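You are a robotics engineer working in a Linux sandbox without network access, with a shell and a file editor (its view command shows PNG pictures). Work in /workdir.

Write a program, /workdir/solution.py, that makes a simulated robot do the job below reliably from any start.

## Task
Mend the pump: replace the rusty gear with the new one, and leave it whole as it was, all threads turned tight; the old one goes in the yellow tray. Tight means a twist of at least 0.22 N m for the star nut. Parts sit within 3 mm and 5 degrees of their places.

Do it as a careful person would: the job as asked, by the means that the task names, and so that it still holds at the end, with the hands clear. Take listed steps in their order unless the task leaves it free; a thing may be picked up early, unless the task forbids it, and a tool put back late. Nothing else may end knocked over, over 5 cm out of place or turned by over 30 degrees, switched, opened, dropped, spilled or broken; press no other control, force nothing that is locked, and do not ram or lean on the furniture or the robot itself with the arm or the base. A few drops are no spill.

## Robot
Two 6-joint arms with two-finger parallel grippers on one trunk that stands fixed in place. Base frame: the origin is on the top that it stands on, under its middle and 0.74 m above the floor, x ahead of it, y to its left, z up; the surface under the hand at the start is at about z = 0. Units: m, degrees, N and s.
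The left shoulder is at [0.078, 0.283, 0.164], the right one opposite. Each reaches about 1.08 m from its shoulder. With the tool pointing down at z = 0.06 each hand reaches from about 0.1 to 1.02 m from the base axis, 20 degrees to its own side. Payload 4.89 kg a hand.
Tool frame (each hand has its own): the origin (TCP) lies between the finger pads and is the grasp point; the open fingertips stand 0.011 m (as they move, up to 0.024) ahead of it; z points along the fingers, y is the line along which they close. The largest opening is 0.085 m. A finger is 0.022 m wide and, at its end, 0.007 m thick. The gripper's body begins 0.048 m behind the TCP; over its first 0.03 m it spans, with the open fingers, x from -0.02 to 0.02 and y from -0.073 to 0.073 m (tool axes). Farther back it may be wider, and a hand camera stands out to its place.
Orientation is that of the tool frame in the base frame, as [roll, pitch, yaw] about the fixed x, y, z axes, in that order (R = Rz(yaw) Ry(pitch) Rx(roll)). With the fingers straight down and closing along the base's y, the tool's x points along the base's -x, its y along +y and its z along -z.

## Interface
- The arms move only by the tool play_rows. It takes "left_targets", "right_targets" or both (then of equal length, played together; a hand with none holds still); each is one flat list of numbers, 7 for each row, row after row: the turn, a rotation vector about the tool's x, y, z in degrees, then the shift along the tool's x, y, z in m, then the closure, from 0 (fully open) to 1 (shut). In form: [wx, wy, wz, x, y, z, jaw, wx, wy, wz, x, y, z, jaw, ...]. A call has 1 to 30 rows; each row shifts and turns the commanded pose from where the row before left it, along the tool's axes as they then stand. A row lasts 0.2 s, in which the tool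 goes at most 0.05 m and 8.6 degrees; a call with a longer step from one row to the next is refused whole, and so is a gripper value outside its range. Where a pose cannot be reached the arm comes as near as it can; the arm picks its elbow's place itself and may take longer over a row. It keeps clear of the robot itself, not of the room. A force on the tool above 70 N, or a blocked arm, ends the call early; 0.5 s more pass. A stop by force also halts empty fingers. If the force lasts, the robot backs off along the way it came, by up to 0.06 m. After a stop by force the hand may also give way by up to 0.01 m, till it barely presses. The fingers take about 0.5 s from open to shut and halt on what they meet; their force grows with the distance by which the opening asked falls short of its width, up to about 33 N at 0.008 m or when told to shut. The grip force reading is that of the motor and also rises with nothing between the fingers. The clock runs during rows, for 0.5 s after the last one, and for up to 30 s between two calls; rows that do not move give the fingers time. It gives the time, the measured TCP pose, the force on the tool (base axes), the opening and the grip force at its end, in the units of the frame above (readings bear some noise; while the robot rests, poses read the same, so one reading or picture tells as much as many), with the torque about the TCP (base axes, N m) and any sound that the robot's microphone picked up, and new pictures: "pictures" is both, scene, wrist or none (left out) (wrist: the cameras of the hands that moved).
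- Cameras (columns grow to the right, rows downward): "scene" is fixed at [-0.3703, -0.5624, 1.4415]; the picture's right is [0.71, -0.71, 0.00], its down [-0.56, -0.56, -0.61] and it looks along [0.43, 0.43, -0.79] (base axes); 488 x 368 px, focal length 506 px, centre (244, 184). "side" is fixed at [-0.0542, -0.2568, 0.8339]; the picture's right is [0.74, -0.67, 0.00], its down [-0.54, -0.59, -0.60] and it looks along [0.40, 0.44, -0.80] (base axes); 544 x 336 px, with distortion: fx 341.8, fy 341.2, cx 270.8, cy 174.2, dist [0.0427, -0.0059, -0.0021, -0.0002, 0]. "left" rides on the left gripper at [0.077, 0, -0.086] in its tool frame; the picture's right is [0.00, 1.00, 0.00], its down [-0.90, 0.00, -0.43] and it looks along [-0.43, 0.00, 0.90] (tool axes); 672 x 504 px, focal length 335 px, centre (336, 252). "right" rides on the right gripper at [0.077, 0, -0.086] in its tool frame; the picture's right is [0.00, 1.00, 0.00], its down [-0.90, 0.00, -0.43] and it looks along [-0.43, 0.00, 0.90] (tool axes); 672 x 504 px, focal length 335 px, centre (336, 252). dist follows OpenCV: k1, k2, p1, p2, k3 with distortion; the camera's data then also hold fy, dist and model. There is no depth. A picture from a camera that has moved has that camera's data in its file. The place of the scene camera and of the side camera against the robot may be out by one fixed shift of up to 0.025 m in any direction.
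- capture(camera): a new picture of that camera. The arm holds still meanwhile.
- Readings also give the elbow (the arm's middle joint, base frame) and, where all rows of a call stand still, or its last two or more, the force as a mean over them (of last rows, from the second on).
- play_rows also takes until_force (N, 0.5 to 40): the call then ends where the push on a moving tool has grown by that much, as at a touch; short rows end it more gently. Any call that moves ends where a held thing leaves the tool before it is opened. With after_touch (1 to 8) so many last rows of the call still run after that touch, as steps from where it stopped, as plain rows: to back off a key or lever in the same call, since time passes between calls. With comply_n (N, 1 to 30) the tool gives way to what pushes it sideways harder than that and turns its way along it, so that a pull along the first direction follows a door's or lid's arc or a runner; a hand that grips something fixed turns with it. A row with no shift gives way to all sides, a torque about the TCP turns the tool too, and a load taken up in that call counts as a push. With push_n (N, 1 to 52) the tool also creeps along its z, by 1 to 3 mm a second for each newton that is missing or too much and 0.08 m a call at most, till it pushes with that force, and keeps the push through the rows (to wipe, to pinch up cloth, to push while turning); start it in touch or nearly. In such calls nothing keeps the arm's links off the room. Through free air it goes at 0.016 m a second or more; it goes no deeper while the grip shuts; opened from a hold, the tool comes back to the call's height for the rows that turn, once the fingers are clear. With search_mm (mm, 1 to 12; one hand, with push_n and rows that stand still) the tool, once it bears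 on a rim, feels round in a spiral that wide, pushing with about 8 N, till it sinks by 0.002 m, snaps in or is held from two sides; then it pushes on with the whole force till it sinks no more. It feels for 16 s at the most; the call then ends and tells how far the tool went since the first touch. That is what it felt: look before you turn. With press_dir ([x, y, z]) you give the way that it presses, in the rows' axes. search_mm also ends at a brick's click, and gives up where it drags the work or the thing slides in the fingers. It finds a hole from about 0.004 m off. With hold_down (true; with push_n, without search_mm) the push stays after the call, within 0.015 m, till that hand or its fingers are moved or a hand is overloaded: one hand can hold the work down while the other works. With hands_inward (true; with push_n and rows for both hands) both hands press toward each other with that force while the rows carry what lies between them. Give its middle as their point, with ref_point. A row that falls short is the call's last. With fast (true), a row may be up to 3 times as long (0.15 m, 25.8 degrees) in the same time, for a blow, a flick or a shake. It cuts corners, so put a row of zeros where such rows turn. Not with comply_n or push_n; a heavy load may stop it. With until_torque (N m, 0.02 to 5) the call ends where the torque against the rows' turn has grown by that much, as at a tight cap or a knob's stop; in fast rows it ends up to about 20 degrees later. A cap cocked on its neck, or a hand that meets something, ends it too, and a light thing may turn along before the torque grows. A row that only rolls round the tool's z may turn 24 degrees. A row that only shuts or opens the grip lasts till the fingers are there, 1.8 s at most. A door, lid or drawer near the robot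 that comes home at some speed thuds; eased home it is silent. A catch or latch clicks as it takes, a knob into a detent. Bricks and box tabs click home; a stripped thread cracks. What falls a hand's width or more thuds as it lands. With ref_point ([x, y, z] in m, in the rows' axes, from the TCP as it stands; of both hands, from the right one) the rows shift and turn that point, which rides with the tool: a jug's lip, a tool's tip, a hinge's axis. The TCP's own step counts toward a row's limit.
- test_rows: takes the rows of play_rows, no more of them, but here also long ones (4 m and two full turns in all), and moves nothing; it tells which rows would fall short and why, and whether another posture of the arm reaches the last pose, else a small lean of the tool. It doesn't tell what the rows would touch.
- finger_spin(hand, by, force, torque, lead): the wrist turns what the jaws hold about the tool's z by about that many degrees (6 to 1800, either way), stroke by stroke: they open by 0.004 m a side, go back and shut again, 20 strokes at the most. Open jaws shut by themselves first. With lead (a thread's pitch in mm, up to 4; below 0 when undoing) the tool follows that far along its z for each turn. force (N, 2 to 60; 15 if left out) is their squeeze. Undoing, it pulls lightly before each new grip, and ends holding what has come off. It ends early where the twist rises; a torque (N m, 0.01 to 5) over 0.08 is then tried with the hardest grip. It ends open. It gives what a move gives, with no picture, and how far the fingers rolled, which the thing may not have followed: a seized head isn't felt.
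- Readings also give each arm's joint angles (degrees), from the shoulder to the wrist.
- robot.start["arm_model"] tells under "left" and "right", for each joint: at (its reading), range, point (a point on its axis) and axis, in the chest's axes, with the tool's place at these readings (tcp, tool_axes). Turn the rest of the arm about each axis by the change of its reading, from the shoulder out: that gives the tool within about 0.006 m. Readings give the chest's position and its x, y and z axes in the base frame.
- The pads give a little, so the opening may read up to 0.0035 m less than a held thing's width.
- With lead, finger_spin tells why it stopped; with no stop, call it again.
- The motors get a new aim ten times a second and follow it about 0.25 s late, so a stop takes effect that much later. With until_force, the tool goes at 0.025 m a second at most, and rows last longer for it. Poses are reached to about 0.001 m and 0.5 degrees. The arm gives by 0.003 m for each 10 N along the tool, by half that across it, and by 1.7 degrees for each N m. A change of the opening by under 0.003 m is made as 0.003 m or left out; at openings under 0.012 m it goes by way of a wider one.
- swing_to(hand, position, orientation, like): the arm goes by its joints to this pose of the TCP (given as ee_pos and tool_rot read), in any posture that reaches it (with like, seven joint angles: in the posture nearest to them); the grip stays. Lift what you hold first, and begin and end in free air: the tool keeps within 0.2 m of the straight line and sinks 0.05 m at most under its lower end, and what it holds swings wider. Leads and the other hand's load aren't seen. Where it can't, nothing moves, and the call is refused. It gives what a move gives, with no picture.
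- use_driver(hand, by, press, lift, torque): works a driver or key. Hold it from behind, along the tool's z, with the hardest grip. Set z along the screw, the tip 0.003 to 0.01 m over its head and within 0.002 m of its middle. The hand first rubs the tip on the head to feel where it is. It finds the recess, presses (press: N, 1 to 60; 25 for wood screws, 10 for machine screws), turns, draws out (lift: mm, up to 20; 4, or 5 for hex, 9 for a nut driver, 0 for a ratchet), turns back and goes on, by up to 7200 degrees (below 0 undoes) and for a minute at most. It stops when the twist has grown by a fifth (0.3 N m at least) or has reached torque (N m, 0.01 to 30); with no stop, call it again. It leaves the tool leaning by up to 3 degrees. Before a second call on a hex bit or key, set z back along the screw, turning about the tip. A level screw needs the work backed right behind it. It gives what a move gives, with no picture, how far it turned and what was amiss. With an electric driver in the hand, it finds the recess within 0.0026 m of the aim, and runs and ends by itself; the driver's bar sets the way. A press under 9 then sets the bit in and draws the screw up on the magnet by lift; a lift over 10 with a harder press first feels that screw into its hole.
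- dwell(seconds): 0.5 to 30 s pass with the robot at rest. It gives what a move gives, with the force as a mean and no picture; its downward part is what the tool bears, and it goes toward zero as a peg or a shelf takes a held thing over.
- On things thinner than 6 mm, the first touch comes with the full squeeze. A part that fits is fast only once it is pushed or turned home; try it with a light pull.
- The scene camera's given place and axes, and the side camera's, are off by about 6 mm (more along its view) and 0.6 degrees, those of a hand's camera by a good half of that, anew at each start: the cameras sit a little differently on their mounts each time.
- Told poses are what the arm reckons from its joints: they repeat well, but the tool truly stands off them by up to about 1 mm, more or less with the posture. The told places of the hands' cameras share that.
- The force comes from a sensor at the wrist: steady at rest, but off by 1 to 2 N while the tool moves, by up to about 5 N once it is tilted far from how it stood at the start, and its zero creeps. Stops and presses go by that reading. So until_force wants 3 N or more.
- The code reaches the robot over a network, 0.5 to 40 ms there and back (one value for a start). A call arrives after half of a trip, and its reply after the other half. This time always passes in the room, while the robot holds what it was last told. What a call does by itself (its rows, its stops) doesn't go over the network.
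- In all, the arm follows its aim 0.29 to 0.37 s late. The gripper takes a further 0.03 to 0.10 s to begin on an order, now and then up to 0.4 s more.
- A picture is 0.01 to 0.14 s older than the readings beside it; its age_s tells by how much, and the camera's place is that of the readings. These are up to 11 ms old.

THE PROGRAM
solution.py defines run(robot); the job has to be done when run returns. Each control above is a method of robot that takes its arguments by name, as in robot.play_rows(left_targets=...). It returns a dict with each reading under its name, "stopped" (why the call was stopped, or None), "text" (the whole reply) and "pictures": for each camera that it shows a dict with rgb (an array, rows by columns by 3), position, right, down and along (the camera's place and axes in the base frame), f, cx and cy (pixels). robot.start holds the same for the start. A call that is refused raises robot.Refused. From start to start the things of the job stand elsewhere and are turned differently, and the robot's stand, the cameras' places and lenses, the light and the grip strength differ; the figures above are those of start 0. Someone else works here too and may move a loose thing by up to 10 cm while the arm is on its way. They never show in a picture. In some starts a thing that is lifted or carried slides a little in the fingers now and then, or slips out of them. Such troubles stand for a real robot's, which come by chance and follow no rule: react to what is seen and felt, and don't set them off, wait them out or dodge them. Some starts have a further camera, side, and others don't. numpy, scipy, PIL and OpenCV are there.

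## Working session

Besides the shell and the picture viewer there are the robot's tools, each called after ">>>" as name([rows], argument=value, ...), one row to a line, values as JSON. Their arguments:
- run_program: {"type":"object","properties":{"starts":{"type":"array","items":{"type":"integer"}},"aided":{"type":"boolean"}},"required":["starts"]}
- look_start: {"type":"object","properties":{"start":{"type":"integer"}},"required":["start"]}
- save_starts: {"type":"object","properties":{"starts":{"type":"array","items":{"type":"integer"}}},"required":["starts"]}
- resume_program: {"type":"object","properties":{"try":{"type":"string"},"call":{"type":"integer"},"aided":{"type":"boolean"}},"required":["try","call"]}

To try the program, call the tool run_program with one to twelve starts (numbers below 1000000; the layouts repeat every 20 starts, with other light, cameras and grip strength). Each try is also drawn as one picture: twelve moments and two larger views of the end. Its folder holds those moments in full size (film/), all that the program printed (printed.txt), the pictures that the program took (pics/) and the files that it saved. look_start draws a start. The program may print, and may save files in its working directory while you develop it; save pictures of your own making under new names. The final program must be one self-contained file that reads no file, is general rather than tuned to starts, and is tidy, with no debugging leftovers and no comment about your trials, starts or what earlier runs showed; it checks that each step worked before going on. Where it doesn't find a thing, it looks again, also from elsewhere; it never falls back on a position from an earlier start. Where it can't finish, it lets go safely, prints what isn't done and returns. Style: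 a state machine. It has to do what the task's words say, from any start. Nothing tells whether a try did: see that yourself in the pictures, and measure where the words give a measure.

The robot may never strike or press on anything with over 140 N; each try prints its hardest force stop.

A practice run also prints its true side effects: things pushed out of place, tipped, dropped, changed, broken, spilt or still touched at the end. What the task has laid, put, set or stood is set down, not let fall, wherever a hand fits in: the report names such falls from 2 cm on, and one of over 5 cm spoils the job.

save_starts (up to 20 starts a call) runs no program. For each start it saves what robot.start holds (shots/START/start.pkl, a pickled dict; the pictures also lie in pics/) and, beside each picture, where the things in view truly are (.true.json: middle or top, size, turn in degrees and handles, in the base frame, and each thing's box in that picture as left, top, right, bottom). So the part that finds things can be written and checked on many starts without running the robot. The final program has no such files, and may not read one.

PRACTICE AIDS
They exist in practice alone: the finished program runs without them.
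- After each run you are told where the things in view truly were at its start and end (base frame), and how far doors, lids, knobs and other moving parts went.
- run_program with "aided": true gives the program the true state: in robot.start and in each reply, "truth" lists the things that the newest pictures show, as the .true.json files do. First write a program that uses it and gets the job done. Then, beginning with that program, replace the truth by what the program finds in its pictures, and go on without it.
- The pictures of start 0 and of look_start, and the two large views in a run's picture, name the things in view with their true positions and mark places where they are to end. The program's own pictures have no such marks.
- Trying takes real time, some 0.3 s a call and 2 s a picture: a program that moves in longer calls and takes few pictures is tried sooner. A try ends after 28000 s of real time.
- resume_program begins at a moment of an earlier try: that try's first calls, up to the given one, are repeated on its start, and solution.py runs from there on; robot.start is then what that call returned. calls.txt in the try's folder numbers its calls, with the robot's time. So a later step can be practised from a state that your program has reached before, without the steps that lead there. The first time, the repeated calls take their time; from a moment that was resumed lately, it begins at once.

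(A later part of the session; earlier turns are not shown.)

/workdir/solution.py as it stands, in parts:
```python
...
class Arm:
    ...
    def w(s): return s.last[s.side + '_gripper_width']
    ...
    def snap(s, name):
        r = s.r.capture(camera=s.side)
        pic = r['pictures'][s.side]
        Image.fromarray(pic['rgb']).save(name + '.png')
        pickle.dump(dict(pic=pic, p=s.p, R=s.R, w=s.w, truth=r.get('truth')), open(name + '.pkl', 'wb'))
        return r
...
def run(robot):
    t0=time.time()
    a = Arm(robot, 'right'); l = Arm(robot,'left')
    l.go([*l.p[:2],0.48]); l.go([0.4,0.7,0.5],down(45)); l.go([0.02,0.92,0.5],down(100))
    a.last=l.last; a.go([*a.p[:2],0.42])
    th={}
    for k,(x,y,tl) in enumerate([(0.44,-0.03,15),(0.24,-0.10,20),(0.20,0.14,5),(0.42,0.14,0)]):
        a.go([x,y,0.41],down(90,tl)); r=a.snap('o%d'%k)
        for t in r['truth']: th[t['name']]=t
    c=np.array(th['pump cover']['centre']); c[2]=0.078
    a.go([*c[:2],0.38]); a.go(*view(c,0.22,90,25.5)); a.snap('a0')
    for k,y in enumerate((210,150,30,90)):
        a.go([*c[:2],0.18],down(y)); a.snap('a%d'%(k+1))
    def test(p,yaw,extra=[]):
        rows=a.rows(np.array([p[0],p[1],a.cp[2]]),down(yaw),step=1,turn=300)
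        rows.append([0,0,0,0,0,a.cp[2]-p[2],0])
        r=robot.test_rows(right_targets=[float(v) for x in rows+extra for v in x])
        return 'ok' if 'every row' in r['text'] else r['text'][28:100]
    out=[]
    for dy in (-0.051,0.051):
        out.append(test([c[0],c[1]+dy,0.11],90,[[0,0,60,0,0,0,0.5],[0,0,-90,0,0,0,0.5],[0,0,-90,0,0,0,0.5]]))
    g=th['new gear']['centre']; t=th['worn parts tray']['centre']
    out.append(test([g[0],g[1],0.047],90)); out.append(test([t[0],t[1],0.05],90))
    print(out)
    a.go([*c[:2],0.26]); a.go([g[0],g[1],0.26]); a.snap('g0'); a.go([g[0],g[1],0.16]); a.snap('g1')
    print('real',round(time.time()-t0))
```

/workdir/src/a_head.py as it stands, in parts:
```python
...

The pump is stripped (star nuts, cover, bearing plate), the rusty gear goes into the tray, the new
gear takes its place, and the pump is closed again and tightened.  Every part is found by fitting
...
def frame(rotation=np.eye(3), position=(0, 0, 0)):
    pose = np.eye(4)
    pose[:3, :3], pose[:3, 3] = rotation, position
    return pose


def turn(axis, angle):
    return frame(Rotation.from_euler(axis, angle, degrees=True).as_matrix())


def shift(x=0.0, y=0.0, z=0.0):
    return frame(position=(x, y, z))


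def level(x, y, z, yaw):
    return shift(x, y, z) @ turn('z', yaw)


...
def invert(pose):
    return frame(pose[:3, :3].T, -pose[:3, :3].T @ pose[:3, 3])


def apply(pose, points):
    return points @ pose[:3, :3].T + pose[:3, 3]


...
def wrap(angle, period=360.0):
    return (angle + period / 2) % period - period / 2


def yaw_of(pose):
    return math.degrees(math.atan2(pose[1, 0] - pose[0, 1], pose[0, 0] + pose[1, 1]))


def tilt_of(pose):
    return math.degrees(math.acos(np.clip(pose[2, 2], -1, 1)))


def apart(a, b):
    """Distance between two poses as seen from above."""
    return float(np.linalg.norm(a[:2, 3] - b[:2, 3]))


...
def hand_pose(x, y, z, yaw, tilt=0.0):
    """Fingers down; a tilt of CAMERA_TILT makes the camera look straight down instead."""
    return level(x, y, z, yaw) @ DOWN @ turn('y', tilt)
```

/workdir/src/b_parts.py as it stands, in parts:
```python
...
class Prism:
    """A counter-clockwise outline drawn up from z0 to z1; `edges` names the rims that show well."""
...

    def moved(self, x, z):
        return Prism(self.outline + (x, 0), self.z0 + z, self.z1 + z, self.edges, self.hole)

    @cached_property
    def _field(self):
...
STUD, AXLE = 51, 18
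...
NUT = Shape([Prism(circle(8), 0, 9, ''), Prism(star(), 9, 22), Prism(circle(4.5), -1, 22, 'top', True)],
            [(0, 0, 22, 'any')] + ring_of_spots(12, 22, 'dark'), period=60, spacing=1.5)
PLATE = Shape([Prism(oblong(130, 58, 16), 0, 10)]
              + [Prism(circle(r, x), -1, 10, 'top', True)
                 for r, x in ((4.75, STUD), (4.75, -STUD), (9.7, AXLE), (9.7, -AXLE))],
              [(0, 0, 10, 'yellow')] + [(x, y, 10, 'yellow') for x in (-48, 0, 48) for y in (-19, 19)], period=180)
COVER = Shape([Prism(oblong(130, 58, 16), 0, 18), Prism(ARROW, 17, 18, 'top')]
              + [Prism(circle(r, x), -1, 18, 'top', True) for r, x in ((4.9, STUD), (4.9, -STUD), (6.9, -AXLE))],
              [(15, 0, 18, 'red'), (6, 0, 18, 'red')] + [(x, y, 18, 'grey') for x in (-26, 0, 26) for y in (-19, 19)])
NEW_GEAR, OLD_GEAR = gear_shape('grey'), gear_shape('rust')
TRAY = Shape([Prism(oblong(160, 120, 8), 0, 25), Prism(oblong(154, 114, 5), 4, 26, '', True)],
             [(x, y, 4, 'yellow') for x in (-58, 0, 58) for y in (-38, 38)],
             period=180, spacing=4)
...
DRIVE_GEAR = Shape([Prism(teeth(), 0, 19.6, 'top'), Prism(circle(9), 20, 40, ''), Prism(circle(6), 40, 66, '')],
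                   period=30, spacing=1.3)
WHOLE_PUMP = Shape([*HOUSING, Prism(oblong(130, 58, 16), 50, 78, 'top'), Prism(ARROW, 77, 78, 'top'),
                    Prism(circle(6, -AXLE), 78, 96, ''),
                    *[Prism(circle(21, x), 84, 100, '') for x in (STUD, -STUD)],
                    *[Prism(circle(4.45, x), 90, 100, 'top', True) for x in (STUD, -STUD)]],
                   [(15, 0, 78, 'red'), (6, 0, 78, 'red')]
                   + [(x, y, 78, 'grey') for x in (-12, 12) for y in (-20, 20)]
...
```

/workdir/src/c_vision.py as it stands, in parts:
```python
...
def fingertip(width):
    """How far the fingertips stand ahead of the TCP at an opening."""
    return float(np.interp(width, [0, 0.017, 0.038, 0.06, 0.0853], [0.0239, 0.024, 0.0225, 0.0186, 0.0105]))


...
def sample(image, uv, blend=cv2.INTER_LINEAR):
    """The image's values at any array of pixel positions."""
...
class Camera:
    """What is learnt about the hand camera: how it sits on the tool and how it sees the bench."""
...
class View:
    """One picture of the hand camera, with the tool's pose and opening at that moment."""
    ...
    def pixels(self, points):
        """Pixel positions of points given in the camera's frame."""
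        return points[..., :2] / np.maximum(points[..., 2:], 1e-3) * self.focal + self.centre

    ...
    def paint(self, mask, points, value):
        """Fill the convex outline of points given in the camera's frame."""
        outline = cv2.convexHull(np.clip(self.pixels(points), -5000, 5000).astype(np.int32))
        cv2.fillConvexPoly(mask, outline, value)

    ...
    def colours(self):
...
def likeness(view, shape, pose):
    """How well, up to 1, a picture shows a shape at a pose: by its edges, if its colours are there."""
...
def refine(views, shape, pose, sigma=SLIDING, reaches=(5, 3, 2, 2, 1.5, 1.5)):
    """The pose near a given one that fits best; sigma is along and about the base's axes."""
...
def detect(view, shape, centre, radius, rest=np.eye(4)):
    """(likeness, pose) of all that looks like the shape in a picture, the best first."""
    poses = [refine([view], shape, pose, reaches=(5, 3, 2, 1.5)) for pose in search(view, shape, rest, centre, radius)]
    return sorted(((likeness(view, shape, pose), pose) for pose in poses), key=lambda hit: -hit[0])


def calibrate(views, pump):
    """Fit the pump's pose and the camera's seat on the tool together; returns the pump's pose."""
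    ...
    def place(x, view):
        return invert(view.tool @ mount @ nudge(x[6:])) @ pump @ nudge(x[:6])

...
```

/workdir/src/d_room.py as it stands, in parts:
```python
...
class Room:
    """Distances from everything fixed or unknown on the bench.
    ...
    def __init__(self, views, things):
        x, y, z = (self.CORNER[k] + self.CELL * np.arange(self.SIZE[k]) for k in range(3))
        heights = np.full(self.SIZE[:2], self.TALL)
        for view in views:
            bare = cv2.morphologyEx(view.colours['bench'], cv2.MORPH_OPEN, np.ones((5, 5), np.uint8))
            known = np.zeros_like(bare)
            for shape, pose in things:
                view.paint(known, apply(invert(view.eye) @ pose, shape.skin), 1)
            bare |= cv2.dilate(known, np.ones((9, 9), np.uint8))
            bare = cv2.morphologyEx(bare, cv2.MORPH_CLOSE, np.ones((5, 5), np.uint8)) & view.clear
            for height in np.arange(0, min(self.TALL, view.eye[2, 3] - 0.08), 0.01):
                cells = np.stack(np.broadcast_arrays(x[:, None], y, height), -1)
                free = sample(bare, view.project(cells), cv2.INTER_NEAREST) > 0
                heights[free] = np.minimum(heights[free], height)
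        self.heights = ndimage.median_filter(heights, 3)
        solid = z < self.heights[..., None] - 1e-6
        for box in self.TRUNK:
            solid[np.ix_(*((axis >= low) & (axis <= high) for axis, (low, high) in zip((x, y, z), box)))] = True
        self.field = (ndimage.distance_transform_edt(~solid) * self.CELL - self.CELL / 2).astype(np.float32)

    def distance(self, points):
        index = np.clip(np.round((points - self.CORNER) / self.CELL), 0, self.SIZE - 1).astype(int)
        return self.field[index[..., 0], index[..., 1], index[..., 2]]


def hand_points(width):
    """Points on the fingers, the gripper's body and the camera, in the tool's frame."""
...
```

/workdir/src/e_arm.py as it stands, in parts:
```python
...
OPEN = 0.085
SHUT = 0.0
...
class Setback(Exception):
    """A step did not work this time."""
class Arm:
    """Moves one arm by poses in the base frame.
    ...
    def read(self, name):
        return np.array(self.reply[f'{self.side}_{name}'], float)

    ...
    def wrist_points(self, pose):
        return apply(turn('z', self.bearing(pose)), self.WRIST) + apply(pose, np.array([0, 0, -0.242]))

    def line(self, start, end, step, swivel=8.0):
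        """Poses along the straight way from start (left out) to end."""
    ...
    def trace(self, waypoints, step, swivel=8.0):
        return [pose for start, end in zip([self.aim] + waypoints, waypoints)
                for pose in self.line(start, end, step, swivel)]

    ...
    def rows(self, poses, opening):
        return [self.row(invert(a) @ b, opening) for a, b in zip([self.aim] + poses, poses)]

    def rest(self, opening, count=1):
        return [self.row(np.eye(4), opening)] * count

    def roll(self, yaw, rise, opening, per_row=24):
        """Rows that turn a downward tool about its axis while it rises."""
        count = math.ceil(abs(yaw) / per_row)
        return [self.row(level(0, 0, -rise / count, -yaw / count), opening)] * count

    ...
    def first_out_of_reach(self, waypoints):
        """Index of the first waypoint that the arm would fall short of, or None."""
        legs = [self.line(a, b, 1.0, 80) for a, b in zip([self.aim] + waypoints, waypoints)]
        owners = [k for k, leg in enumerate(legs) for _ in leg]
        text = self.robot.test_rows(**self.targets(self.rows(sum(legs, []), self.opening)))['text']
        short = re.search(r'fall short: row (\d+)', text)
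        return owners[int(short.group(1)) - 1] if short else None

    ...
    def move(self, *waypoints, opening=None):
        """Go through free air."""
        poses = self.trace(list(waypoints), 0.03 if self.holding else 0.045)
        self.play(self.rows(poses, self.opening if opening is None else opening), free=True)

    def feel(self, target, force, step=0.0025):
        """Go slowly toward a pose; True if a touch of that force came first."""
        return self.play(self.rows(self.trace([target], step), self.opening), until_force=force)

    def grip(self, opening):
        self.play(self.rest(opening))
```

```bash
cd /workdir; python3 - <<'E'
import re
p='src/b_parts.py'; s=open(p).read()
s=s.replace('''    def moved(self, x, z):
        return Prism(self.outline + (x, 0), self.z0 + z, self.z1 + z, self.edges, self.hole)

''','')
open(p,'w').write(s)
p='src/d_room.py'; s=open(p).read()
s=s.replace("""        self.field = (ndimage.distance_transform_edt(~solid) * self.CELL - self.CELL / 2).astype(np.float32)
""","""        self.field = (ndimage.distance_transform_edt(~solid) - ndimage.distance_transform_edt(solid)) * self.CELL
""")
s=s.replace("for shape, pose in things:\n                view.paint(known, apply(invert(view.eye) @ pose, shape.skin), 1)","for thing in things:\n                view.paint(known, apply(invert(view.eye) @ thing.pose, thing.shape.skin), 1)")
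s=s.replace("return self.field[index[..., 0], index[..., 1], index[..., 2]]","return self.field[index[..., 0], index[..., 1], index[..., 2]] - self.CELL / 2")
open(p,'w').write(s)
p='src/e_arm.py'; s=open(p).read()
s=s.replace('''        poses = self.trace(list(waypoints), 0.03 if self.holding else 0.045)
        self.play(self.rows(poses, self.opening if opening is None else opening), free=True)
''','''        opening = self.opening if opening is None else opening
        poses = self.trace(list(waypoints), 0.03 if self.holding else 0.045)
        self.play(self.rows(poses, opening) + self.rest(opening), free=True)
''')
open(p,'w').write(s)
E
cat > src/f_plan.py <<'E'

# ------------------------------------------------------------------------------------- planning

class Thing:
    """Something of the job, and where it was last known to be; `sure` is the likeness that tells it."""

    def __init__(self, name, shape, place='bench', sure=0.5):
        self.name, self.shape, self.place, self.sure = name, shape, place, sure
        self.pose = None

    def distance(self, points):
        return self.shape.distance(apply(invert(self.pose), points))

    def seen_at(self, pose):
        """Of the poses that look like the one seen, take that which has turned least."""
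        turned = 0.0 if self.pose is None else yaw_of(invert(pose) @ self.pose)
        self.pose = pose @ turn('z', turned - wrap(turned, self.shape.period))


class Part(Thing):
    """A part that the hand moves.

    `seat` is its pose in the pump.  It is gripped across `width`, at any multiple of `flats` degrees,
    with the fingertips `grip` above its foot but, in the pump, no lower than `floor`.
    """

    def __init__(self, name, shape, place, seat, width, flats, grip, floor=0.0, sure=0.5):
        super().__init__(name, shape, place, sure)
        self.seat, self.width, self.flats, self.grip, self.floor = seat, width, flats, grip, floor
        self.held = None

    def tool_pose(self, yaw):
        x, y, z = self.pose[:3, 3]
        tips = max(z + self.grip, self.floor if self.place == 'pump' else 0.0)
        return hand_pose(x, y, tips + fingertip(self.width), yaw)


def at_height(pose, z):
    return shift(z=z - pose[2, 3]) @ pose


class Planner:
    """Finds ways for the hand and its load that keep clear of the room and of the things in it."""
    CRUISE, MARGIN, HANDY_YAW = 0.115, 0.015, 90

    def __init__(self, arm, things):
        self.arm, self.things, self.room = arm, things, Room([], [])

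    def outline(self, opening):
        """Points on the hand and on what it holds, in the tool's frame."""
        loads = [apply(thing.held, thing.shape.skin) for thing in self.things if thing.place == 'hand']
        return np.vstack([hand_points(max(opening, self.arm.holding or 0.0))] + loads)

    def clearance(self, poses, outline, ignore=()):
        points = np.vstack([apply(pose, outline) for pose in poses])
        wrist = np.vstack([self.arm.wrist_points(pose) for pose in poses])
        gaps = [self.room.distance(points).min(), self.room.distance(wrist).min() - self.arm.WRIST_RADIUS]
        for thing in self.things:
            if thing.place == 'bench' and thing.pose is not None and thing not in ignore:
                near = points[np.linalg.norm(points - thing.pose[:3, 3], axis=1) < thing.shape.radius + 0.1]
                gaps += [thing.distance(near).min()] if len(near) else []
        return float(min(gaps))

    def awkwardness(self, pose):
        return abs(self.arm.heading(pose) - self.HANDY_YAW) / 180

    def cruising(self, pose, outline):
        """A pose raised, if need be, until the hand and its load pass over the pump."""
        return shift(z=max(0.0, self.CRUISE - apply(pose, outline)[:, 2].min())) @ pose

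    def ways(self, start, goal):
        """Level ways between two poses, the plainest first."""
        lowest, highest = sorted((start[2, 3], goal[2, 3]))
        heights = [highest, highest + 0.07] + ([highest + 0.15] if highest < 0.25 else [lowest])
        for height in heights:
            yield [at_height(start, height), at_height(goal, height)]
        for height in heights:
            a, b = at_height(start, height), at_height(goal, height)
            middle = self.arm.line(a, b, 1.0, 360)[0] if apart(a, b) < 0.01 else frame(b[:3, :3], (a + b)[:3, 3] / 2)
            detours = [shift(x, y) @ middle for x, y in ((0.08, 0), (0.08, -0.08), (0, -0.1), (0, 0.1), (-0.08, 0))]
            for via in [frame(a[:3, :3], b[:3, 3]), frame(b[:3, :3], a[:3, 3])] + detours:
                yield [a, via, b]

    def go(self, goal, opening=None, then=()):
        """Travel to a pose, if the arm reaches it and the poses that are to follow; tells whether it did."""
        opening = self.arm.opening if opening is None else opening
        outline = self.outline(opening)
        start, end = self.cruising(self.arm.aim, outline), self.cruising(goal, outline)
        if apart(start, end) < 0.01 and abs(self.arm.heading(start) - self.arm.heading(end)) < 10:
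            ways, needed = [[]], -np.inf
        else:
            ways, needed = self.ways(start, end), min(self.MARGIN, self.clearance([start, end], outline) - 0.004)
        for way in ways:
            poses = [pose for a, b in zip(way, way[1:]) for pose in self.arm.line(a, b, 0.015)]
            if poses and self.clearance(poses, outline) < needed:
                continue
            short = self.arm.first_out_of_reach([*way, goal, *then])
            if short is None:
                self.arm.move(*way, goal, opening=opening)
                return True
            if short >= len(way):
                break
        return False
E
cat > src/g_job.py <<'E'

# ------------------------------------------------------------------------------------------ job

SURVEY = [hand_pose(x, y, 0.41, yaw, tilt) for x, y, yaw, tilt in
          [(0.44, -0.03, 90, 15), (0.24, -0.1, 90, 20), (0.2, 0.14, 90, 5), (0.42, 0.14, 90, 0),
           (0.3, 0.25, 180, 0), (0.2, 0.25, 90, 0), (0.3, -0.05, 0, 0), (0.3, -0.15, 180, 0), (0.45, -0.2, 90, 0)]]
BENCH_MIDDLE, BENCH_RADIUS = (0.25, 0.0), 0.45
SHAFT_TOP, STUD_TOP, TRAY_FLOOR = 0.096, 0.087, 0.004
LEAD, SPIN_OPENING = 0.00125 / 360, 0.054
SEATING_TORQUE, AIMED_TORQUE, LEAST_TORQUE = 0.08, 0.42, 0.3
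ATTEMPTS = 7


class Job:
    """The state machine: each state is a method that does its work, checks it and returns the next."""

    def __init__(self, robot):
        self.robot, self.arm, self.camera = robot, Arm(robot, 'right'), Camera()
        self.pump, self.tray = Thing('pump', WHOLE_PUMP), Thing('tray', TRAY, sure=0.55)
        idler = shift(AXLE * MM, 0, 0.03)
        self.old_gear = Part('rusty gear', OLD_GEAR, 'pump', idler, 0.0181, 30, 0.023, sure=0.35)
        self.new_gear = Part('new gear', NEW_GEAR, 'bench', idler, 0.0181, 30, 0.023, sure=0.45)
        self.plate = Part('bearing plate', PLATE, 'pump', shift(z=0.05), 0.058, 180, 0.0018)
        self.cover = Part('cover', COVER, 'pump', shift(z=0.06), 0.058, 180, 0.003, sure=0.6)
        self.nuts = [Part('front star nut', NUT, 'pump', shift(STUD * MM, 0, 0.078), 0.0357, 60, 0.011),
                     Part('rear star nut', NUT, 'pump', shift(-STUD * MM, 0, 0.078), 0.0357, 60, 0.011, SHAFT_TOP)]
        self.parts = [*self.nuts, self.cover, self.plate, self.old_gear, self.new_gear]
        self.planner = Planner(self.arm, [self.pump, self.tray, *self.parts])
        self.steps = [*(('take off', part) for part in self.parts[:4]), ('discard', self.old_gear),
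                      *(('fit', part) for part in (self.new_gear, self.plate, self.cover)),
                      *((task, nut) for nut in self.nuts for task in ('fit', 'tighten'))]
        self.views, self.sweep, self.setbacks = [], None, 0
        self.restart = self.make_room

    @property
    def task(self):
        return self.steps[0][0]

    @property
    def part(self):
        return self.steps[0][1]

    @property
    def bench(self):
        return self.pump.pose[2, 3]

    def run(self):
        state = self.restart
        while state:
            try:
                state = state()
            except (Slipped, Setback, self.robot.Refused) as trouble:
                state = self.after(trouble, state)

    def after(self, trouble, state):
        if isinstance(trouble, Slipped):
            self.part.place, self.part.pose = 'bench', at_height(self.arm.pose @ self.part.held, self.bench)
            trouble = f'the {self.part.name} slipped out of the fingers'
        print(f'{state.__name__}: {trouble}')
        self.setbacks += 1
        if state == self.give_up:
            return None
        return self.recover if self.setbacks < ATTEMPTS else self.give_up

    # ---- seeing

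    def look(self):
        return View(self.robot.capture(camera='right')['pictures']['right'], self.arm.pose, self.arm.width, self.camera)

    def shows_at(self, view, thing, pose):
        """Whether a thing shows at or very near a pose, which is then noted."""
        pose = refine([view], thing.shape, pose)
        if likeness(view, thing.shape, pose) < thing.sure:
            return False
        thing.seen_at(pose)
        return True

    def sight(self, view, thing, radius=0.13):
        """Whether a loose thing shows within a radius of where it was; its pose is then noted."""
        if self.shows_at(view, thing, thing.pose):
            return True
        twins = [other for other in self.parts if other is not thing and other.shape is thing.shape]
        for height in {self.bench, thing.pose[2, 3]}:
            poses = [pose for score, pose in detect(view, thing.shape, thing.pose[:2, 3], radius, shift(z=height))
                     if score > thing.sure and all(apart(pose, twin.pose) > 0.02 for twin in twins)]
            if poses:
                thing.seen_at(min(poses, key=lambda pose: apart(pose, thing.pose)))
                return True
        return False

    def notice_moves(self, view):
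        """Look for the loose things in whose places the picture shows bare bench."""
        for thing in [self.tray, *self.parts]:
            if thing.place == 'bench':
                spots = apply(invert(view.eye) @ thing.pose, np.array([spot for spot, _ in thing.shape.spots]))
                bare = sample(view.colours['bench'] & view.clear, view.pixels(spots), cv2.INTER_NEAREST)
                if bare.mean() > 0.2:
                    self.sight(view, thing)

    def seek(self, thing):
        """Look for a loose thing from over its last place, then from ever farther off."""
        x, y = thing.pose[:2, 3]
        near = [hand_pose(x, y, z, yaw) for z, yaw in ((0.17, 90), (0.27, 90), (0.25, 180), (0.25, 0), (0.25, -90))]
        outline = self.planner.outline(self.arm.opening)
        for count, pose in enumerate(near + SURVEY):
            if self.planner.clearance([pose], outline) > 0.005 and self.planner.go(pose):
                view = self.look()
                if self.sight(view, thing, 0.15 if count < len(near) else BENCH_RADIUS):
                    self.notice_moves(view)
                    return
        raise Setback(f'the {thing.name} is not to be found')

    def see_in_pump(self, view, part):
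        """Whether a part shows in its seat, or a nut on its stud; its turn and height are then noted."""
        seat = self.pump.pose @ part.seat
        heights = np.arange(0, 0.0081, 0.002) if part in self.nuts else [0.0]
        yaws = np.arange(0, part.shape.period, 10) if part.shape.period < 180 else [0.0]
        sigma = [0.0005, 0.0005, 0.001 if part in self.nuts else 0.0003, 0.1, 0.1, 5]
        poses = [refine([view], part.shape, seat @ level(0, 0, z, yaw), sigma, (4, 2, 1.5))
                 for z in heights for yaw in yaws]
        best = max(poses, key=lambda pose: likeness(view, part.shape, pose))
        if likeness(view, part.shape, best) < part.sure or apart(best, seat) > 0.003:
            return False
        part.place, part.pose = 'pump', level(*seat[:2, 3], max(best[2, 3], seat[2, 3]), yaw_of(best))
        return True

    def check_grip(self, view):
        """Measure how the part sits in the fingers; False if it does not show there."""
        score, held = pose_in_hand(view, self.part.shape, self.part.held)
        if score > self.part.sure:
            self.part.held = held
        return score > self.part.sure

    # ---- handling

    def rise(self):
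        """Draw the hand straight up from whatever it has been at."""
        target = self.planner.cruising(shift(z=0.005) @ self.arm.aim, self.planner.outline(self.arm.opening))
        self.arm.move(target)

    def let_go(self, place):
        part = self.part
        part.place, part.pose = place, self.arm.pose @ part.held
        self.arm.holding = None
        self.arm.grip(min(OPEN, part.width + 0.018))
        self.rise()

    def height_of_load(self):
        return (self.arm.pose @ self.part.held)[2, 3]

    def free_spots(self):
        """Poses on the bench for the held part, the handiest first, as long as they leave room."""
        part, planner = self.part, self.planner
        span = np.arange(-0.36, 0.361, 0.015)
        places = np.array([(*(self.pump.pose[:2, 3] + offset), 0.0) for offset in itertools.product(span, span)])
        free = planner.room.distance(places)
        for thing in planner.things:
            if thing.place == 'bench':
                places, free = (array[thing.distance(places + (0, 0, 0.002)) > 0.04] for array in (places, free))
        costs = np.linalg.norm(places - self.pump.pose[:3, 3], axis=1) - 0.8 * np.minimum(free, 0.13)
        options = sorted((cost + 0.0004 * abs(turned), *place[:2], turned) for cost, place, gap in zip(costs, places, free)
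                         if gap > 0.04 for turned in (0, -45, 45, -90, 90))
        in_hand = yaw_of(hand_pose(0, 0, 0, planner.HANDY_YAW) @ part.held)
        outline = planner.outline(part.width + 0.018)
        for margin in (0.03, 0.012):
            for _, x, y, turned in options:
                spot = level(x, y, self.bench, in_hand + turned)
                if planner.clearance([spot @ invert(part.held)], outline) > margin:
                    yield spot

    def carry_over(self, spots):
        """Carry the held part over the first of these poses that the arm reaches, and return that pose."""
        refused = []
        for spot in spots:
            if any(apart(spot, other) < 0.025 and abs(wrap(yaw_of(spot) - yaw_of(other))) < 20 for other in refused):
                continue
            tool = spot @ invert(self.part.held)
            if self.planner.go(shift(z=0.06) @ tool, then=[tool]):
                return spot
            refused.append(spot)
            if len(refused) > 60:
                break
        raise Setback(f'no place for the {self.part.name} is in reach')

    def set_down(self, spot, place):
        """Lower the held part until it stands, and let go."""
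        tool = spot @ invert(self.part.held)
        if not self.arm.feel(shift(z=0.012) @ tool, 4, step=0.005):
            if not self.arm.feel(shift(z=-0.008) @ tool, 4, step=0.002):
                raise Setback(f'the {self.part.name} met nothing to stand on')
        if self.height_of_load() > spot[2, 3] + 0.01:
            raise Setback(f'something is in the way of the {self.part.name}')
        self.let_go(place)
        self.part.pose = level(*self.part.pose[:2, 3], spot[2, 3], yaw_of(self.part.pose))

    def put_on_bench(self):
        for _ in range(3):
            spot = self.carry_over(self.free_spots())
            view = self.look()
            self.notice_moves(view)
            self.check_grip(view)
            if self.planner.clearance([spot @ invert(self.part.held)], self.planner.outline(SHUT)) > 0.008:
                return self.set_down(spot, 'bench')
        raise Setback('the bench has no free place')

    def sweeps(self, nut_yaw, tool_pose):
        """Half turns of the wrist, as lists of poses by rising yaw, that begin square to a nut's lobes."""
        outline, options = hand_points(SPIN_OPENING), []
        bearing = self.arm.bearing(tool_pose(0))
        for low in bearing + wrap(nut_yaw + np.arange(0, 360, 60) - bearing):
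            if -165 < low - bearing < -15:
                poses = [tool_pose(low + turned) for turned in range(0, 181, 30)]
                gap = self.planner.clearance(poses, outline, [self.pump])
                options.append((abs(low - 30) / 180 - 100 * min(gap, 0.02), low, poses))
        return [(low, poses) for _, low, poses in sorted(options, key=lambda option: option[0])]

    def regrip(self, yaw):
        """Let go of the nut on its stud, roll to a yaw and grip it again."""
        arm, heading = self.arm, self.arm.heading(self.arm.aim)
        arm.play(arm.rest(SPIN_OPENING) + arm.rows([self.part.tool_pose(heading)], SPIN_OPENING)
                 + arm.roll(yaw - heading, 0, SPIN_OPENING) + arm.rest(SPIN_OPENING) + arm.rest(SHUT))
        if not -0.003 < arm.width - self.part.width < 0.006:
            raise Setback(f'the {self.part.name} is not between the fingers')

    def held_by_thread(self):
        """Pull lightly at the gripped nut; if it holds, ease off again."""
        arm, before = self.arm, self.arm.pose[2, 3]
        arm.play(arm.rows([at_height(arm.aim, before + 0.0035)], SHUT) + arm.rest(SHUT, 2))
        if arm.pose[2, 3] - before > 0.0017:
            return False
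        arm.play(arm.rows([at_height(arm.aim, before)], SHUT))
        return True

    def work_in(self, tool, twist):
        """Press the held part on lightly and feel round with it, so that it may drop home."""
        arm = self.arm
        tool, axis = at_height(tool, arm.aim[2, 3]), (tool @ self.part.held)[:3, 3]
        poses = [shift(*axis) @ level(size * 0.0016 * math.cos(k), size * 0.0016 * math.sin(k), 0,
                                      size * twist * math.sin(0.7 * k)) @ shift(*-axis) @ tool
                 for k, size in enumerate(np.r_[np.linspace(0.3, 1, 22), 0.5, 0])]
        arm.play(arm.rows(poses, SHUT) + arm.rest(SHUT, 2), push_n=6)

    # ---- states: getting to know the bench

    def make_room(self):
        left = Arm(self.robot, 'left')
        left.move(at_height(left.aim, 0.48), hand_pose(0.4, 0.7, 0.5, 45), hand_pose(0.02, 0.92, 0.5, 100))
        self.arm.move(at_height(self.arm.aim, 0.42))
        self.restart = self.survey
        return self.survey

    def survey(self):
        wanted = [self.pump, self.tray, self.new_gear]
        self.views, hits = [], {thing: [] for thing in wanted}
        for pose in SURVEY:
            if not self.planner.go(pose, OPEN):
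                continue
            self.views.append(self.look())
            for thing in wanted:
                hits[thing] += [pose for score, pose in detect(self.views[-1], thing.shape, BENCH_MIDDLE, BENCH_RADIUS)
                                if score > thing.sure]
            if len(self.views) >= 4 + self.setbacks and all(hits.values()):
                break
        for thing in wanted:
            if not hits[thing]:
                raise Setback(f'the {thing.name} is not to be found')
            thing.pose = max(hits[thing], key=lambda pose: sum(
                likeness(view, thing.shape, refine([view], thing.shape, pose)) ** 2 for view in self.views))
        self.planner.room = Room(self.views, wanted)
        return self.measure_pump

    def measure_pump(self):
        x, y = self.pump.pose[:2, 3]
        outline, close = hand_points(OPEN), []
        overhead = hand_pose(0, 0, 0, 90, CAMERA_TILT)
        overhead = shift(*((x, y, 0.298) - (overhead @ CAMERA_MOUNT)[:3, 3])) @ overhead
        for pose in [overhead] + [hand_pose(x, y, 0.18, yaw) for yaw in (210, 150, 30, 90, -30)]:
            for higher in (0.0, 0.04, 0.08):
                raised = shift(z=higher) @ pose
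                if len(close) < 5 and self.planner.clearance([raised], outline) > 0 and self.planner.go(raised):
                    close.append(self.look())
                    break
        if len(close) < 3:
            raise Setback('the pump cannot be seen from near by')
        self.pump.pose = calibrate(close + self.views, calibrate(close, self.pump.pose))
        if np.median([likeness(view, WHOLE_PUMP, self.pump.pose) for view in close]) < self.pump.sure:
            self.camera.mount = CAMERA_MOUNT
            raise Setback('the pump does not look as it should')
        for thing in (self.tray, self.new_gear):
            thing.pose = refine(self.views, thing.shape, at_height(thing.pose, self.bench))
        for part in self.parts[:5]:
            part.pose = self.pump.pose @ part.seat
        self.planner.room = Room(self.views + close, [self.pump, self.tray, self.new_gear])
        self.restart, self.setbacks = self.begin_step, 0
        return self.begin_step

    # ---- states: one step

    def begin_step(self):
        if self.part is self.new_gear:
            return self.read_teeth
        return self.find

    def end_step(self):
        self.steps.pop(0)
        self.setbacks = 0
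        if not self.steps:
            self.restart = self.inspect
        return self.restart

    def read_teeth(self):
        """See that the pocket is empty, and how the new gear must be turned to mesh."""
        drive = self.pump.pose @ shift(-AXLE * MM, 0, 0.03)
        for yaw in (90, 30, 150):
            if self.planner.go(hand_pose(*drive[:2, 3], 0.15, yaw), OPEN):
                view = self.look()
                poses = [refine([view], DRIVE_GEAR, drive @ turn('z', start), [0.0005, 0.0005, 0.0002, 0.1, 0.1, 5],
                                (4, 2, 1.5, 1.5)) for start in (0, 10, 20)]
                best = max(poses, key=lambda pose: likeness(view, DRIVE_GEAR, pose))
                if likeness(view, DRIVE_GEAR, best) > 0.45:
                    self.new_gear.seat = level(AXLE * MM, 0, 0.03, 15 - yaw_of(invert(drive) @ best))
                    return self.find
        raise Setback('the drive gear does not show')

    def find(self):
        part = self.part
        if part.place != 'pump':
            self.seek(part)
            return self.reach
        for yaw in (90, 30, 150):
            if self.planner.go(hand_pose(*part.pose[:2, 3], 0.16, yaw), OPEN) and self.see_in_pump(self.look(), part):
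                return self.reach_for_nut if part in self.nuts else self.reach
        part.place, part.pose = 'bench', at_height(part.pose, self.bench)
        raise Setback(f'the {part.name} does not show in the pump')

    def reach(self):
        """Bring the open hand over the part, turned the way that leaves most room."""
        part, planner, options = self.part, self.planner, []
        if part.place == 'pump':
            yaws, ignore = yaw_of(self.pump.pose) + np.array([0, 180]), [self.pump]
        else:
            yaws, ignore = yaw_of(part.pose) + np.arange(0, 360, part.flats), [part]
        for yaw, slack in itertools.product(yaws, (0.024, 0.01)):
            tool, opening = part.tool_pose(yaw), min(OPEN, part.width + slack)
            cost = planner.awkwardness(tool) - 20 * slack
            if self.task == 'fit' and part.flats == 180:
                cost += 2 * planner.awkwardness(self.pump.pose @ part.seat @ invert(part.pose) @ tool)
            gap = planner.clearance([tool], hand_points(opening), ignore)
            options.append((cost - 200 * min(gap, 0.01) + 10 * (gap < 0), yaw, opening))
        for _, yaw, opening in sorted(options):
            tool = part.tool_pose(yaw)
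            if planner.go(shift(z=0.05) @ tool, opening, then=[tool]):
                return self.grasp
        raise Setback(f'the {part.name} is out of reach')

    def grasp(self):
        part, arm = self.part, self.arm
        yaw = arm.heading(arm.aim)
        if part.place != 'pump':
            expected = part.pose
            if not self.shows_at(self.look(), part, expected):
                raise Setback(f'the {part.name} is no longer where it was')
            yaw += wrap(yaw_of(part.pose) - yaw_of(expected))
            arm.move(shift(z=0.045) @ part.tool_pose(yaw))
        if arm.feel(part.tool_pose(yaw), 5, step=0.004):
            raise Setback(f'the fingers met something over the {part.name}')
        if part.place != 'pump' and not self.shows_at(self.look(), part, part.pose):
            raise Setback(f'the {part.name} is no longer where it was')
        opening = arm.opening
        arm.grip(SHUT)
        if abs(arm.width - part.width) > 0.002:
            arm.grip(opening)
            raise Setback(f'the fingers did not close on the {part.name} as they should')
        part.held = invert(arm.pose) @ part.pose
        if part.place != 'pump' and self.shows_at(self.look(), part, part.pose):
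            part.held = invert(arm.pose) @ part.pose
        return self.lift

    def reach_for_nut(self):
        nut = self.part
        for self.sweep, poses in self.sweeps(yaw_of(nut.pose), nut.tool_pose):
            if self.task == 'tighten':
                poses.reverse()
            if self.planner.go(shift(z=0.025) @ poses[0], SPIN_OPENING, then=poses[::3]):
                if self.arm.feel(poses[0], 5, step=0.004):
                    raise Setback(f'the fingers met something over the {nut.name}')
                return self.run_down if self.task == 'tighten' else self.unscrew
        raise Setback(f'the {nut.name} is out of reach')

    def unscrew(self):
        nut, arm = self.part, self.arm
        for _ in range(20):
            self.regrip(self.sweep)
            arm.play(arm.roll(180, 180 * LEAD, SHUT))
            nut.pose = at_height(nut.pose, min(nut.pose[2, 3] + 180 * LEAD, self.bench + STUD_TOP - 0.001))
            held = invert(arm.pose) @ level(*nut.pose[:3, 3], arm.heading(arm.pose))
            if nut.pose[2, 3] > self.bench + STUD_TOP - 0.004 and not self.held_by_thread():
                nut.held = held
                return self.lift
        raise Setback(f'the {nut.name} does not come off')

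    def lift(self):
        part, arm = self.part, self.arm
        in_pump = part.place == 'pump'
        part.place, arm.holding = 'hand', arm.width
        if in_pump and arm.feel(shift(z=SHAFT_TOP + 0.006 - self.height_of_load()) @ arm.aim, 25, step=0.005):
            arm.feel(shift(z=part.pose[2, 3] - self.height_of_load()) @ arm.aim, 30)
            self.let_go('pump')
            raise Setback(f'the {part.name} jams')
        if self.task == 'fit':
            return self.offer_nut if part in self.nuts else self.fit
        return self.park if self.task == 'take off' else self.discard

    def park(self):
        self.put_on_bench()
        if not self.sight(self.look(), self.part):
            self.seek(self.part)
        return self.end_step

    def in_tray(self):
        return bool(np.all(np.abs((invert(self.tray.pose) @ self.old_gear.pose)[:2, 3]) < (0.065, 0.045)))

    def discard(self):
        gear, tray = self.part, self.tray
        in_hand = yaw_of(hand_pose(0, 0, 0, self.planner.HANDY_YAW) @ gear.held)
        options = sorted(itertools.product((0, -0.04, 0.04), (0, -0.025, 0.025), (0, -45, 45, -90, 90)),
                         key=lambda option: math.hypot(*option[:2]) + 0.0004 * abs(option[2]))
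        outline = self.planner.outline(gear.width + 0.018)
        spots = [level(*apply(tray.pose, np.array([x, y, TRAY_FLOOR])), in_hand + turned) for x, y, turned in options]
        spot = self.carry_over(spot for spot in spots
                               if self.planner.clearance([spot @ invert(gear.held)], outline, [tray]) > 0.005)
        expected, view = tray.pose, self.look()
        if not self.sight(view, tray):
            self.seek(tray)
            self.setbacks += 0.5
            return self.discard
        if apart(tray.pose, expected) > 0.008:
            self.setbacks += 0.5
            return self.discard
        self.check_grip(view)
        self.set_down(spot, 'bench')
        view = self.look()
        for thing in (tray, gear):
            if not self.sight(view, thing):
                self.seek(thing)
        if not self.in_tray():
            raise Setback('the rusty gear is not in the tray')
        return self.end_step

    def fit(self):
        part, arm = self.part, self.arm
        seat = self.pump.pose @ part.seat
        if part.shape.period < 180:
            seat = min((seat @ turn('z', yaw) for yaw in range(0, 360, part.shape.period)),
                       key=lambda pose: abs(wrap(yaw_of(pose @ invert(part.held) @ DOWN) - yaw_of(self.pump.pose), 180))
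                       + 20 * self.planner.awkwardness(pose @ invert(part.held)))
        hover = at_height(seat, self.bench + SHAFT_TOP + 0.015)
        if not self.planner.go(hover @ invert(part.held), then=[seat @ invert(part.held)]):
            raise Setback(f'the seat of the {part.name} is out of reach')
        if not self.check_grip(self.look()):
            raise Setback(f'the {part.name} does not show in the fingers')
        tool = seat @ invert(part.held)
        arm.move(shift(z=-0.008) @ hover @ invert(part.held))
        for _ in range(4):
            arm.feel(shift(z=-0.004) @ tool, 7)
            if self.height_of_load() < seat[2, 3] + 0.0015:
                self.let_go('pump')
                if not self.see_in_pump(self.look(), part):
                    raise Setback(f'the {part.name} does not show in its seat')
                return self.end_step
            self.work_in(tool, 5 if part is self.new_gear else 1.2)
            arm.play(arm.rows([at_height(tool, arm.pose[2, 3] + 0.0005)], SHUT))
        raise Setback(f'the {part.name} does not go home')

    def offer_nut(self):
        """Set the held nut on the tip of its stud."""
        nut, arm = self.part, self.arm
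        x, y = (self.pump.pose @ nut.seat)[:2, 3]

        def tool_pose(yaw):
            return level(x, y, self.bench + STUD_TOP, yaw_of(hand_pose(0, 0, 0, yaw) @ nut.held)) @ invert(nut.held)

        for self.sweep, poses in self.sweeps(30, tool_pose):
            if self.planner.go(shift(z=0.02) @ poses[-1], then=poses[::-3]):
                break
        else:
            raise Setback(f'the stud of the {nut.name} is out of reach')
        if not self.check_grip(self.look()):
            raise Setback(f'the {nut.name} does not show in the fingers')
        tool = tool_pose(self.sweep + 180)
        arm.move(shift(z=0.008) @ tool)
        if not arm.feel(shift(z=-0.006) @ tool, 4, step=0.002):
            raise Setback(f'the {nut.name} missed its stud')
        return self.start_thread

    def start_thread(self):
        nut, arm = self.part, self.arm
        nut.pose = at_height(self.pump.pose @ nut.seat, self.height_of_load())
        axis, pressed = nut.pose[:3, 3], shift(z=-0.0015) @ arm.aim
        arm.play(arm.rows([shift(*axis) @ level(0, 0, -turned * LEAD, -turned) @ shift(*-axis) @ pressed
                           for turned in np.linspace(0, 180, 24)], SHUT))
        if not self.held_by_thread():
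            raise Setback(f'the thread of the {nut.name} has not caught')
        self.let_go('pump')
        return self.end_step

    def run_down(self):
        """Spin the nut down its stud until it bears on the cover."""
        nut, arm = self.part, self.arm
        lowest = (self.pump.pose @ nut.seat)[2, 3]
        for _ in range(20):
            self.regrip(self.sweep + 180)
            speed = 8 if nut.pose[2, 3] < lowest + 0.0022 else 24
            if arm.play(arm.roll(-180, -180 * LEAD, SHUT, speed), until_torque=SEATING_TORQUE):
                return self.tighten
            nut.pose = at_height(nut.pose, max(lowest, nut.pose[2, 3] - 180 * LEAD))
        raise Setback(f'the {nut.name} does not run down')

    def tighten(self):
        nut, arm = self.part, self.arm
        heading = arm.heading(arm.aim)
        self.regrip(heading + 60 * ((self.sweep + 181 - heading) // 60))
        slack, width, most = arm.torque, arm.width, 0.0
        for _ in range(25):
            arm.play(arm.roll(-3, 0, SHUT) + arm.rest(SHUT, 2))
            most = max(most, arm.torque - slack)
            if most > AIMED_TORQUE or arm.width > width + 0.001:
                break
        arm.grip(SPIN_OPENING)
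        self.rise()
        if most < LEAST_TORQUE:
            raise Setback(f'the {nut.name} is not tight yet')
        if not self.see_in_pump(self.look(), nut) or nut.pose[2, 3] > (self.pump.pose @ nut.seat)[2, 3] + 0.002:
            raise Setback(f'the {nut.name} is not down on the cover')
        return self.end_step

    # ---- states: setbacks and the end

    def recover(self):
        """Get the hand free and empty, so that the step can begin anew."""
        if self.steps and self.part.place == 'hand':
            self.rise()
            self.put_on_bench()
        else:
            if self.arm.opening < 0.01:
                self.arm.grip(min(OPEN, self.arm.width + 0.018))
            self.rise()
            self.arm.grip(OPEN)
        return self.restart

    def inspect(self):
        if not self.planner.go(hand_pose(*self.pump.pose[:2, 3], 0.2, 90), OPEN):
            raise Setback('the pump is out of reach')
        if likeness(self.look(), WHOLE_PUMP, self.pump.pose) < self.pump.sure:
            raise Setback('the pump does not look whole')
        self.seek(self.tray)
        self.seek(self.old_gear)
        if not self.in_tray():
            self.steps, self.restart = [('discard', self.old_gear)], self.begin_step
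            return self.begin_step
        self.arm.move(at_height(self.arm.aim, 0.27))
        print('The pump is mended and the rusty gear is in the tray.')
        return None

    def give_up(self):
        undone = [f'{task} the {part.name}' for task, part in self.steps] or ['the last check']
        print('Not done: ' + ', '.join(undone))
        self.recover()
        return None


def run(robot):
    Job(robot).run()
E
cat > dev/z_dev.py <<'E'


# ======== dev wrapper
import pickle, time, traceback
np.set_printoptions(precision=1, suppress=True, linewidth=200)
_log = open('log.txt', 'w', buffering=1)
_t0 = time.time()
def log(*a): print(*a, file=_log)
def xyw(p): return np.r_[p[:3,3]*1e3, yaw_of(p), tilt_of(p)]
def heldstr(h): return xyw(DOWN @ h)
_n = [0]; _calls = [0]
def _wrap(cls, name, post):
    f = getattr(cls, name)
    def g(self, *a, **k):
        r = f(self, *a, **k); post(self, r, *a, **k); return r
    g.__name__ = name; setattr(cls, name, g)
def _state(name):
    f = getattr(Job, name)
    def g(self):
        log('== %s %s  clock %.0f real %.0f cpu %.0f call %d' % (name, self.steps and (self.task, self.part.name), self.arm.reply['clock'], time.time()-_t0, time.process_time(), _calls[0]))
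        try:
            pickle.dump(dict(state=name, call=_calls[0], mount=self.camera.mount, hue=self.camera.bench_hue, steps=len(self.steps), sweep=self.sweep, aim=self.arm.aim, opening=self.arm.opening, holding=self.arm.holding, heights=self.planner.room.heights.astype(np.float16),
                         things={t.name: (t.place, t.pose, getattr(t,'held',None), getattr(t,'seat',None)) for t in self.planner.things}), open('st%03d_%s.pk' % (_calls[0], name), 'wb'))
            return f(self)
        except (Slipped, Setback) as e:
            log('!! ', type(e).__name__, e, xyw(self.arm.pose)); raise
        except Exception:
            log(traceback.format_exc()); raise
    g.__name__ = name; setattr(Job, name, g)
for _s in STATES if 'STATES' in globals() else 'make_room survey measure_pump read_teeth find reach grasp reach_for_nut unscrew lift park discard fit offer_nut start_thread run_down tighten recover inspect give_up stand_up'.split():
    if hasattr(Job, _s): _state(_s)
def _look(self, v):
    _n[0] += 1; v.n = _n[0]
    pickle.dump(dict(pic=dict(rgb=v.rgb, f=v.focal, cx=v.centre[0]+.5, cy=v.centre[1]+.5), tool=v.tool, w=v.width, truth=self.robot.truth, mount=self.camera.mount, hue=self.camera.bench_hue), open('v%03d.pkl' % _n[0], 'wb'))
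    log('  look', _n[0], xyw(v.tool @ DOWN), 'w %.1f' % (v.width*1e3))
_wrap(Job, 'look', _look)
def _tr(self, thing):
    names = {'rusty gear': 'gear', 'cover': 'pump cover', 'pump': 'pump cover', 'tray': 'tray', 'front star nut': 'star nut', 'rear star nut': 'star nut'}
    c = [t for t in self.robot.truth or [] if names.get(thing.name, thing.name) in t['name'] and 'centre' in t]
    if not c or thing.pose is None: return ''
    t = min(c, key=lambda t: np.linalg.norm(np.array(t['centre'][:2])-thing.pose[:2,3])); return 'true %s %s %s' % (t['centre'], t.get('yaw'), t.get('tilt'))
def _seen(tag):
    def post(self, r, view, thing, *a, **k): log('   ', tag, thing.name, r, xyw(thing.pose), '%.2f' % likeness(view, thing.shape, thing.pose), _tr(self, thing))
    return post
for _s in ('shows_at', 'sight', 'see_in_pump'): _wrap(Job, _s, _seen(_s))
_pih = pose_in_hand
def pose_in_hand(view, shape, held):
    r = _pih(view, shape, held); log('    in hand %.2f' % r[0], heldstr(held), '->', heldstr(r[1])); return r
_play = Arm.play
def play(self, rows, free=False, **g):
    try: return _play(self, rows, free, **g)
    finally:
        st = self.reply['stopped'] or ''
        log('    play %d' % len(rows), g or '', xyw(self.pose @ DOWN), 'e', ((self.pose-self.aim)[:3,3]*1e3), 'F', self.read('wrist_force'), 'Mz %.2f' % self.torque, 'w %.1f' % (self.width*1e3), st[11:75], self.reply.get('sound') or '')
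Arm.play = play
_wrap(Arm, 'first_out_of_reach', lambda self, r, w: r is not None and log('    out of reach', r, len(w), xyw(w[r] @ DOWN)))
class _Robot:
    def __init__(self, r): self._r = r; self.start = r.start; self.Refused = r.Refused; self.truth = r.start.get('truth')
    def __getattr__(self, name):
        f = getattr(self._r, name)
        def g(**k):
            _calls[0] += 1; r = f(**k)
            if name == 'capture': self.truth = r.get('truth')
            return r
        return g
def run(robot):
    job = Job(_Robot(robot))
    if 'RESUME' in globals(): RESUME(job)
    job.run()
    log('END real %.0f cpu %.0f clock %.0f' % (time.time()-_t0, time.process_time(), job.arm.reply['clock']))
E
cat > build.sh <<'E'
#!/bin/bash
# build.sh [dev] [extra files]
cd /workdir
if [ "$1" = dev ]; then shift; cat src/[a-y]_*.py dev/z_dev.py "$@" > solution.py; else cat src/[a-y]_*.py > solution.py; fi
python3 -m py_compile solution.py && wc -l solution.py
E
chmod +x build.sh; ./build.sh dev; python3 -m pyflakes solution.py 2>/dev/null | head
```

```text
1499 solution.py
```

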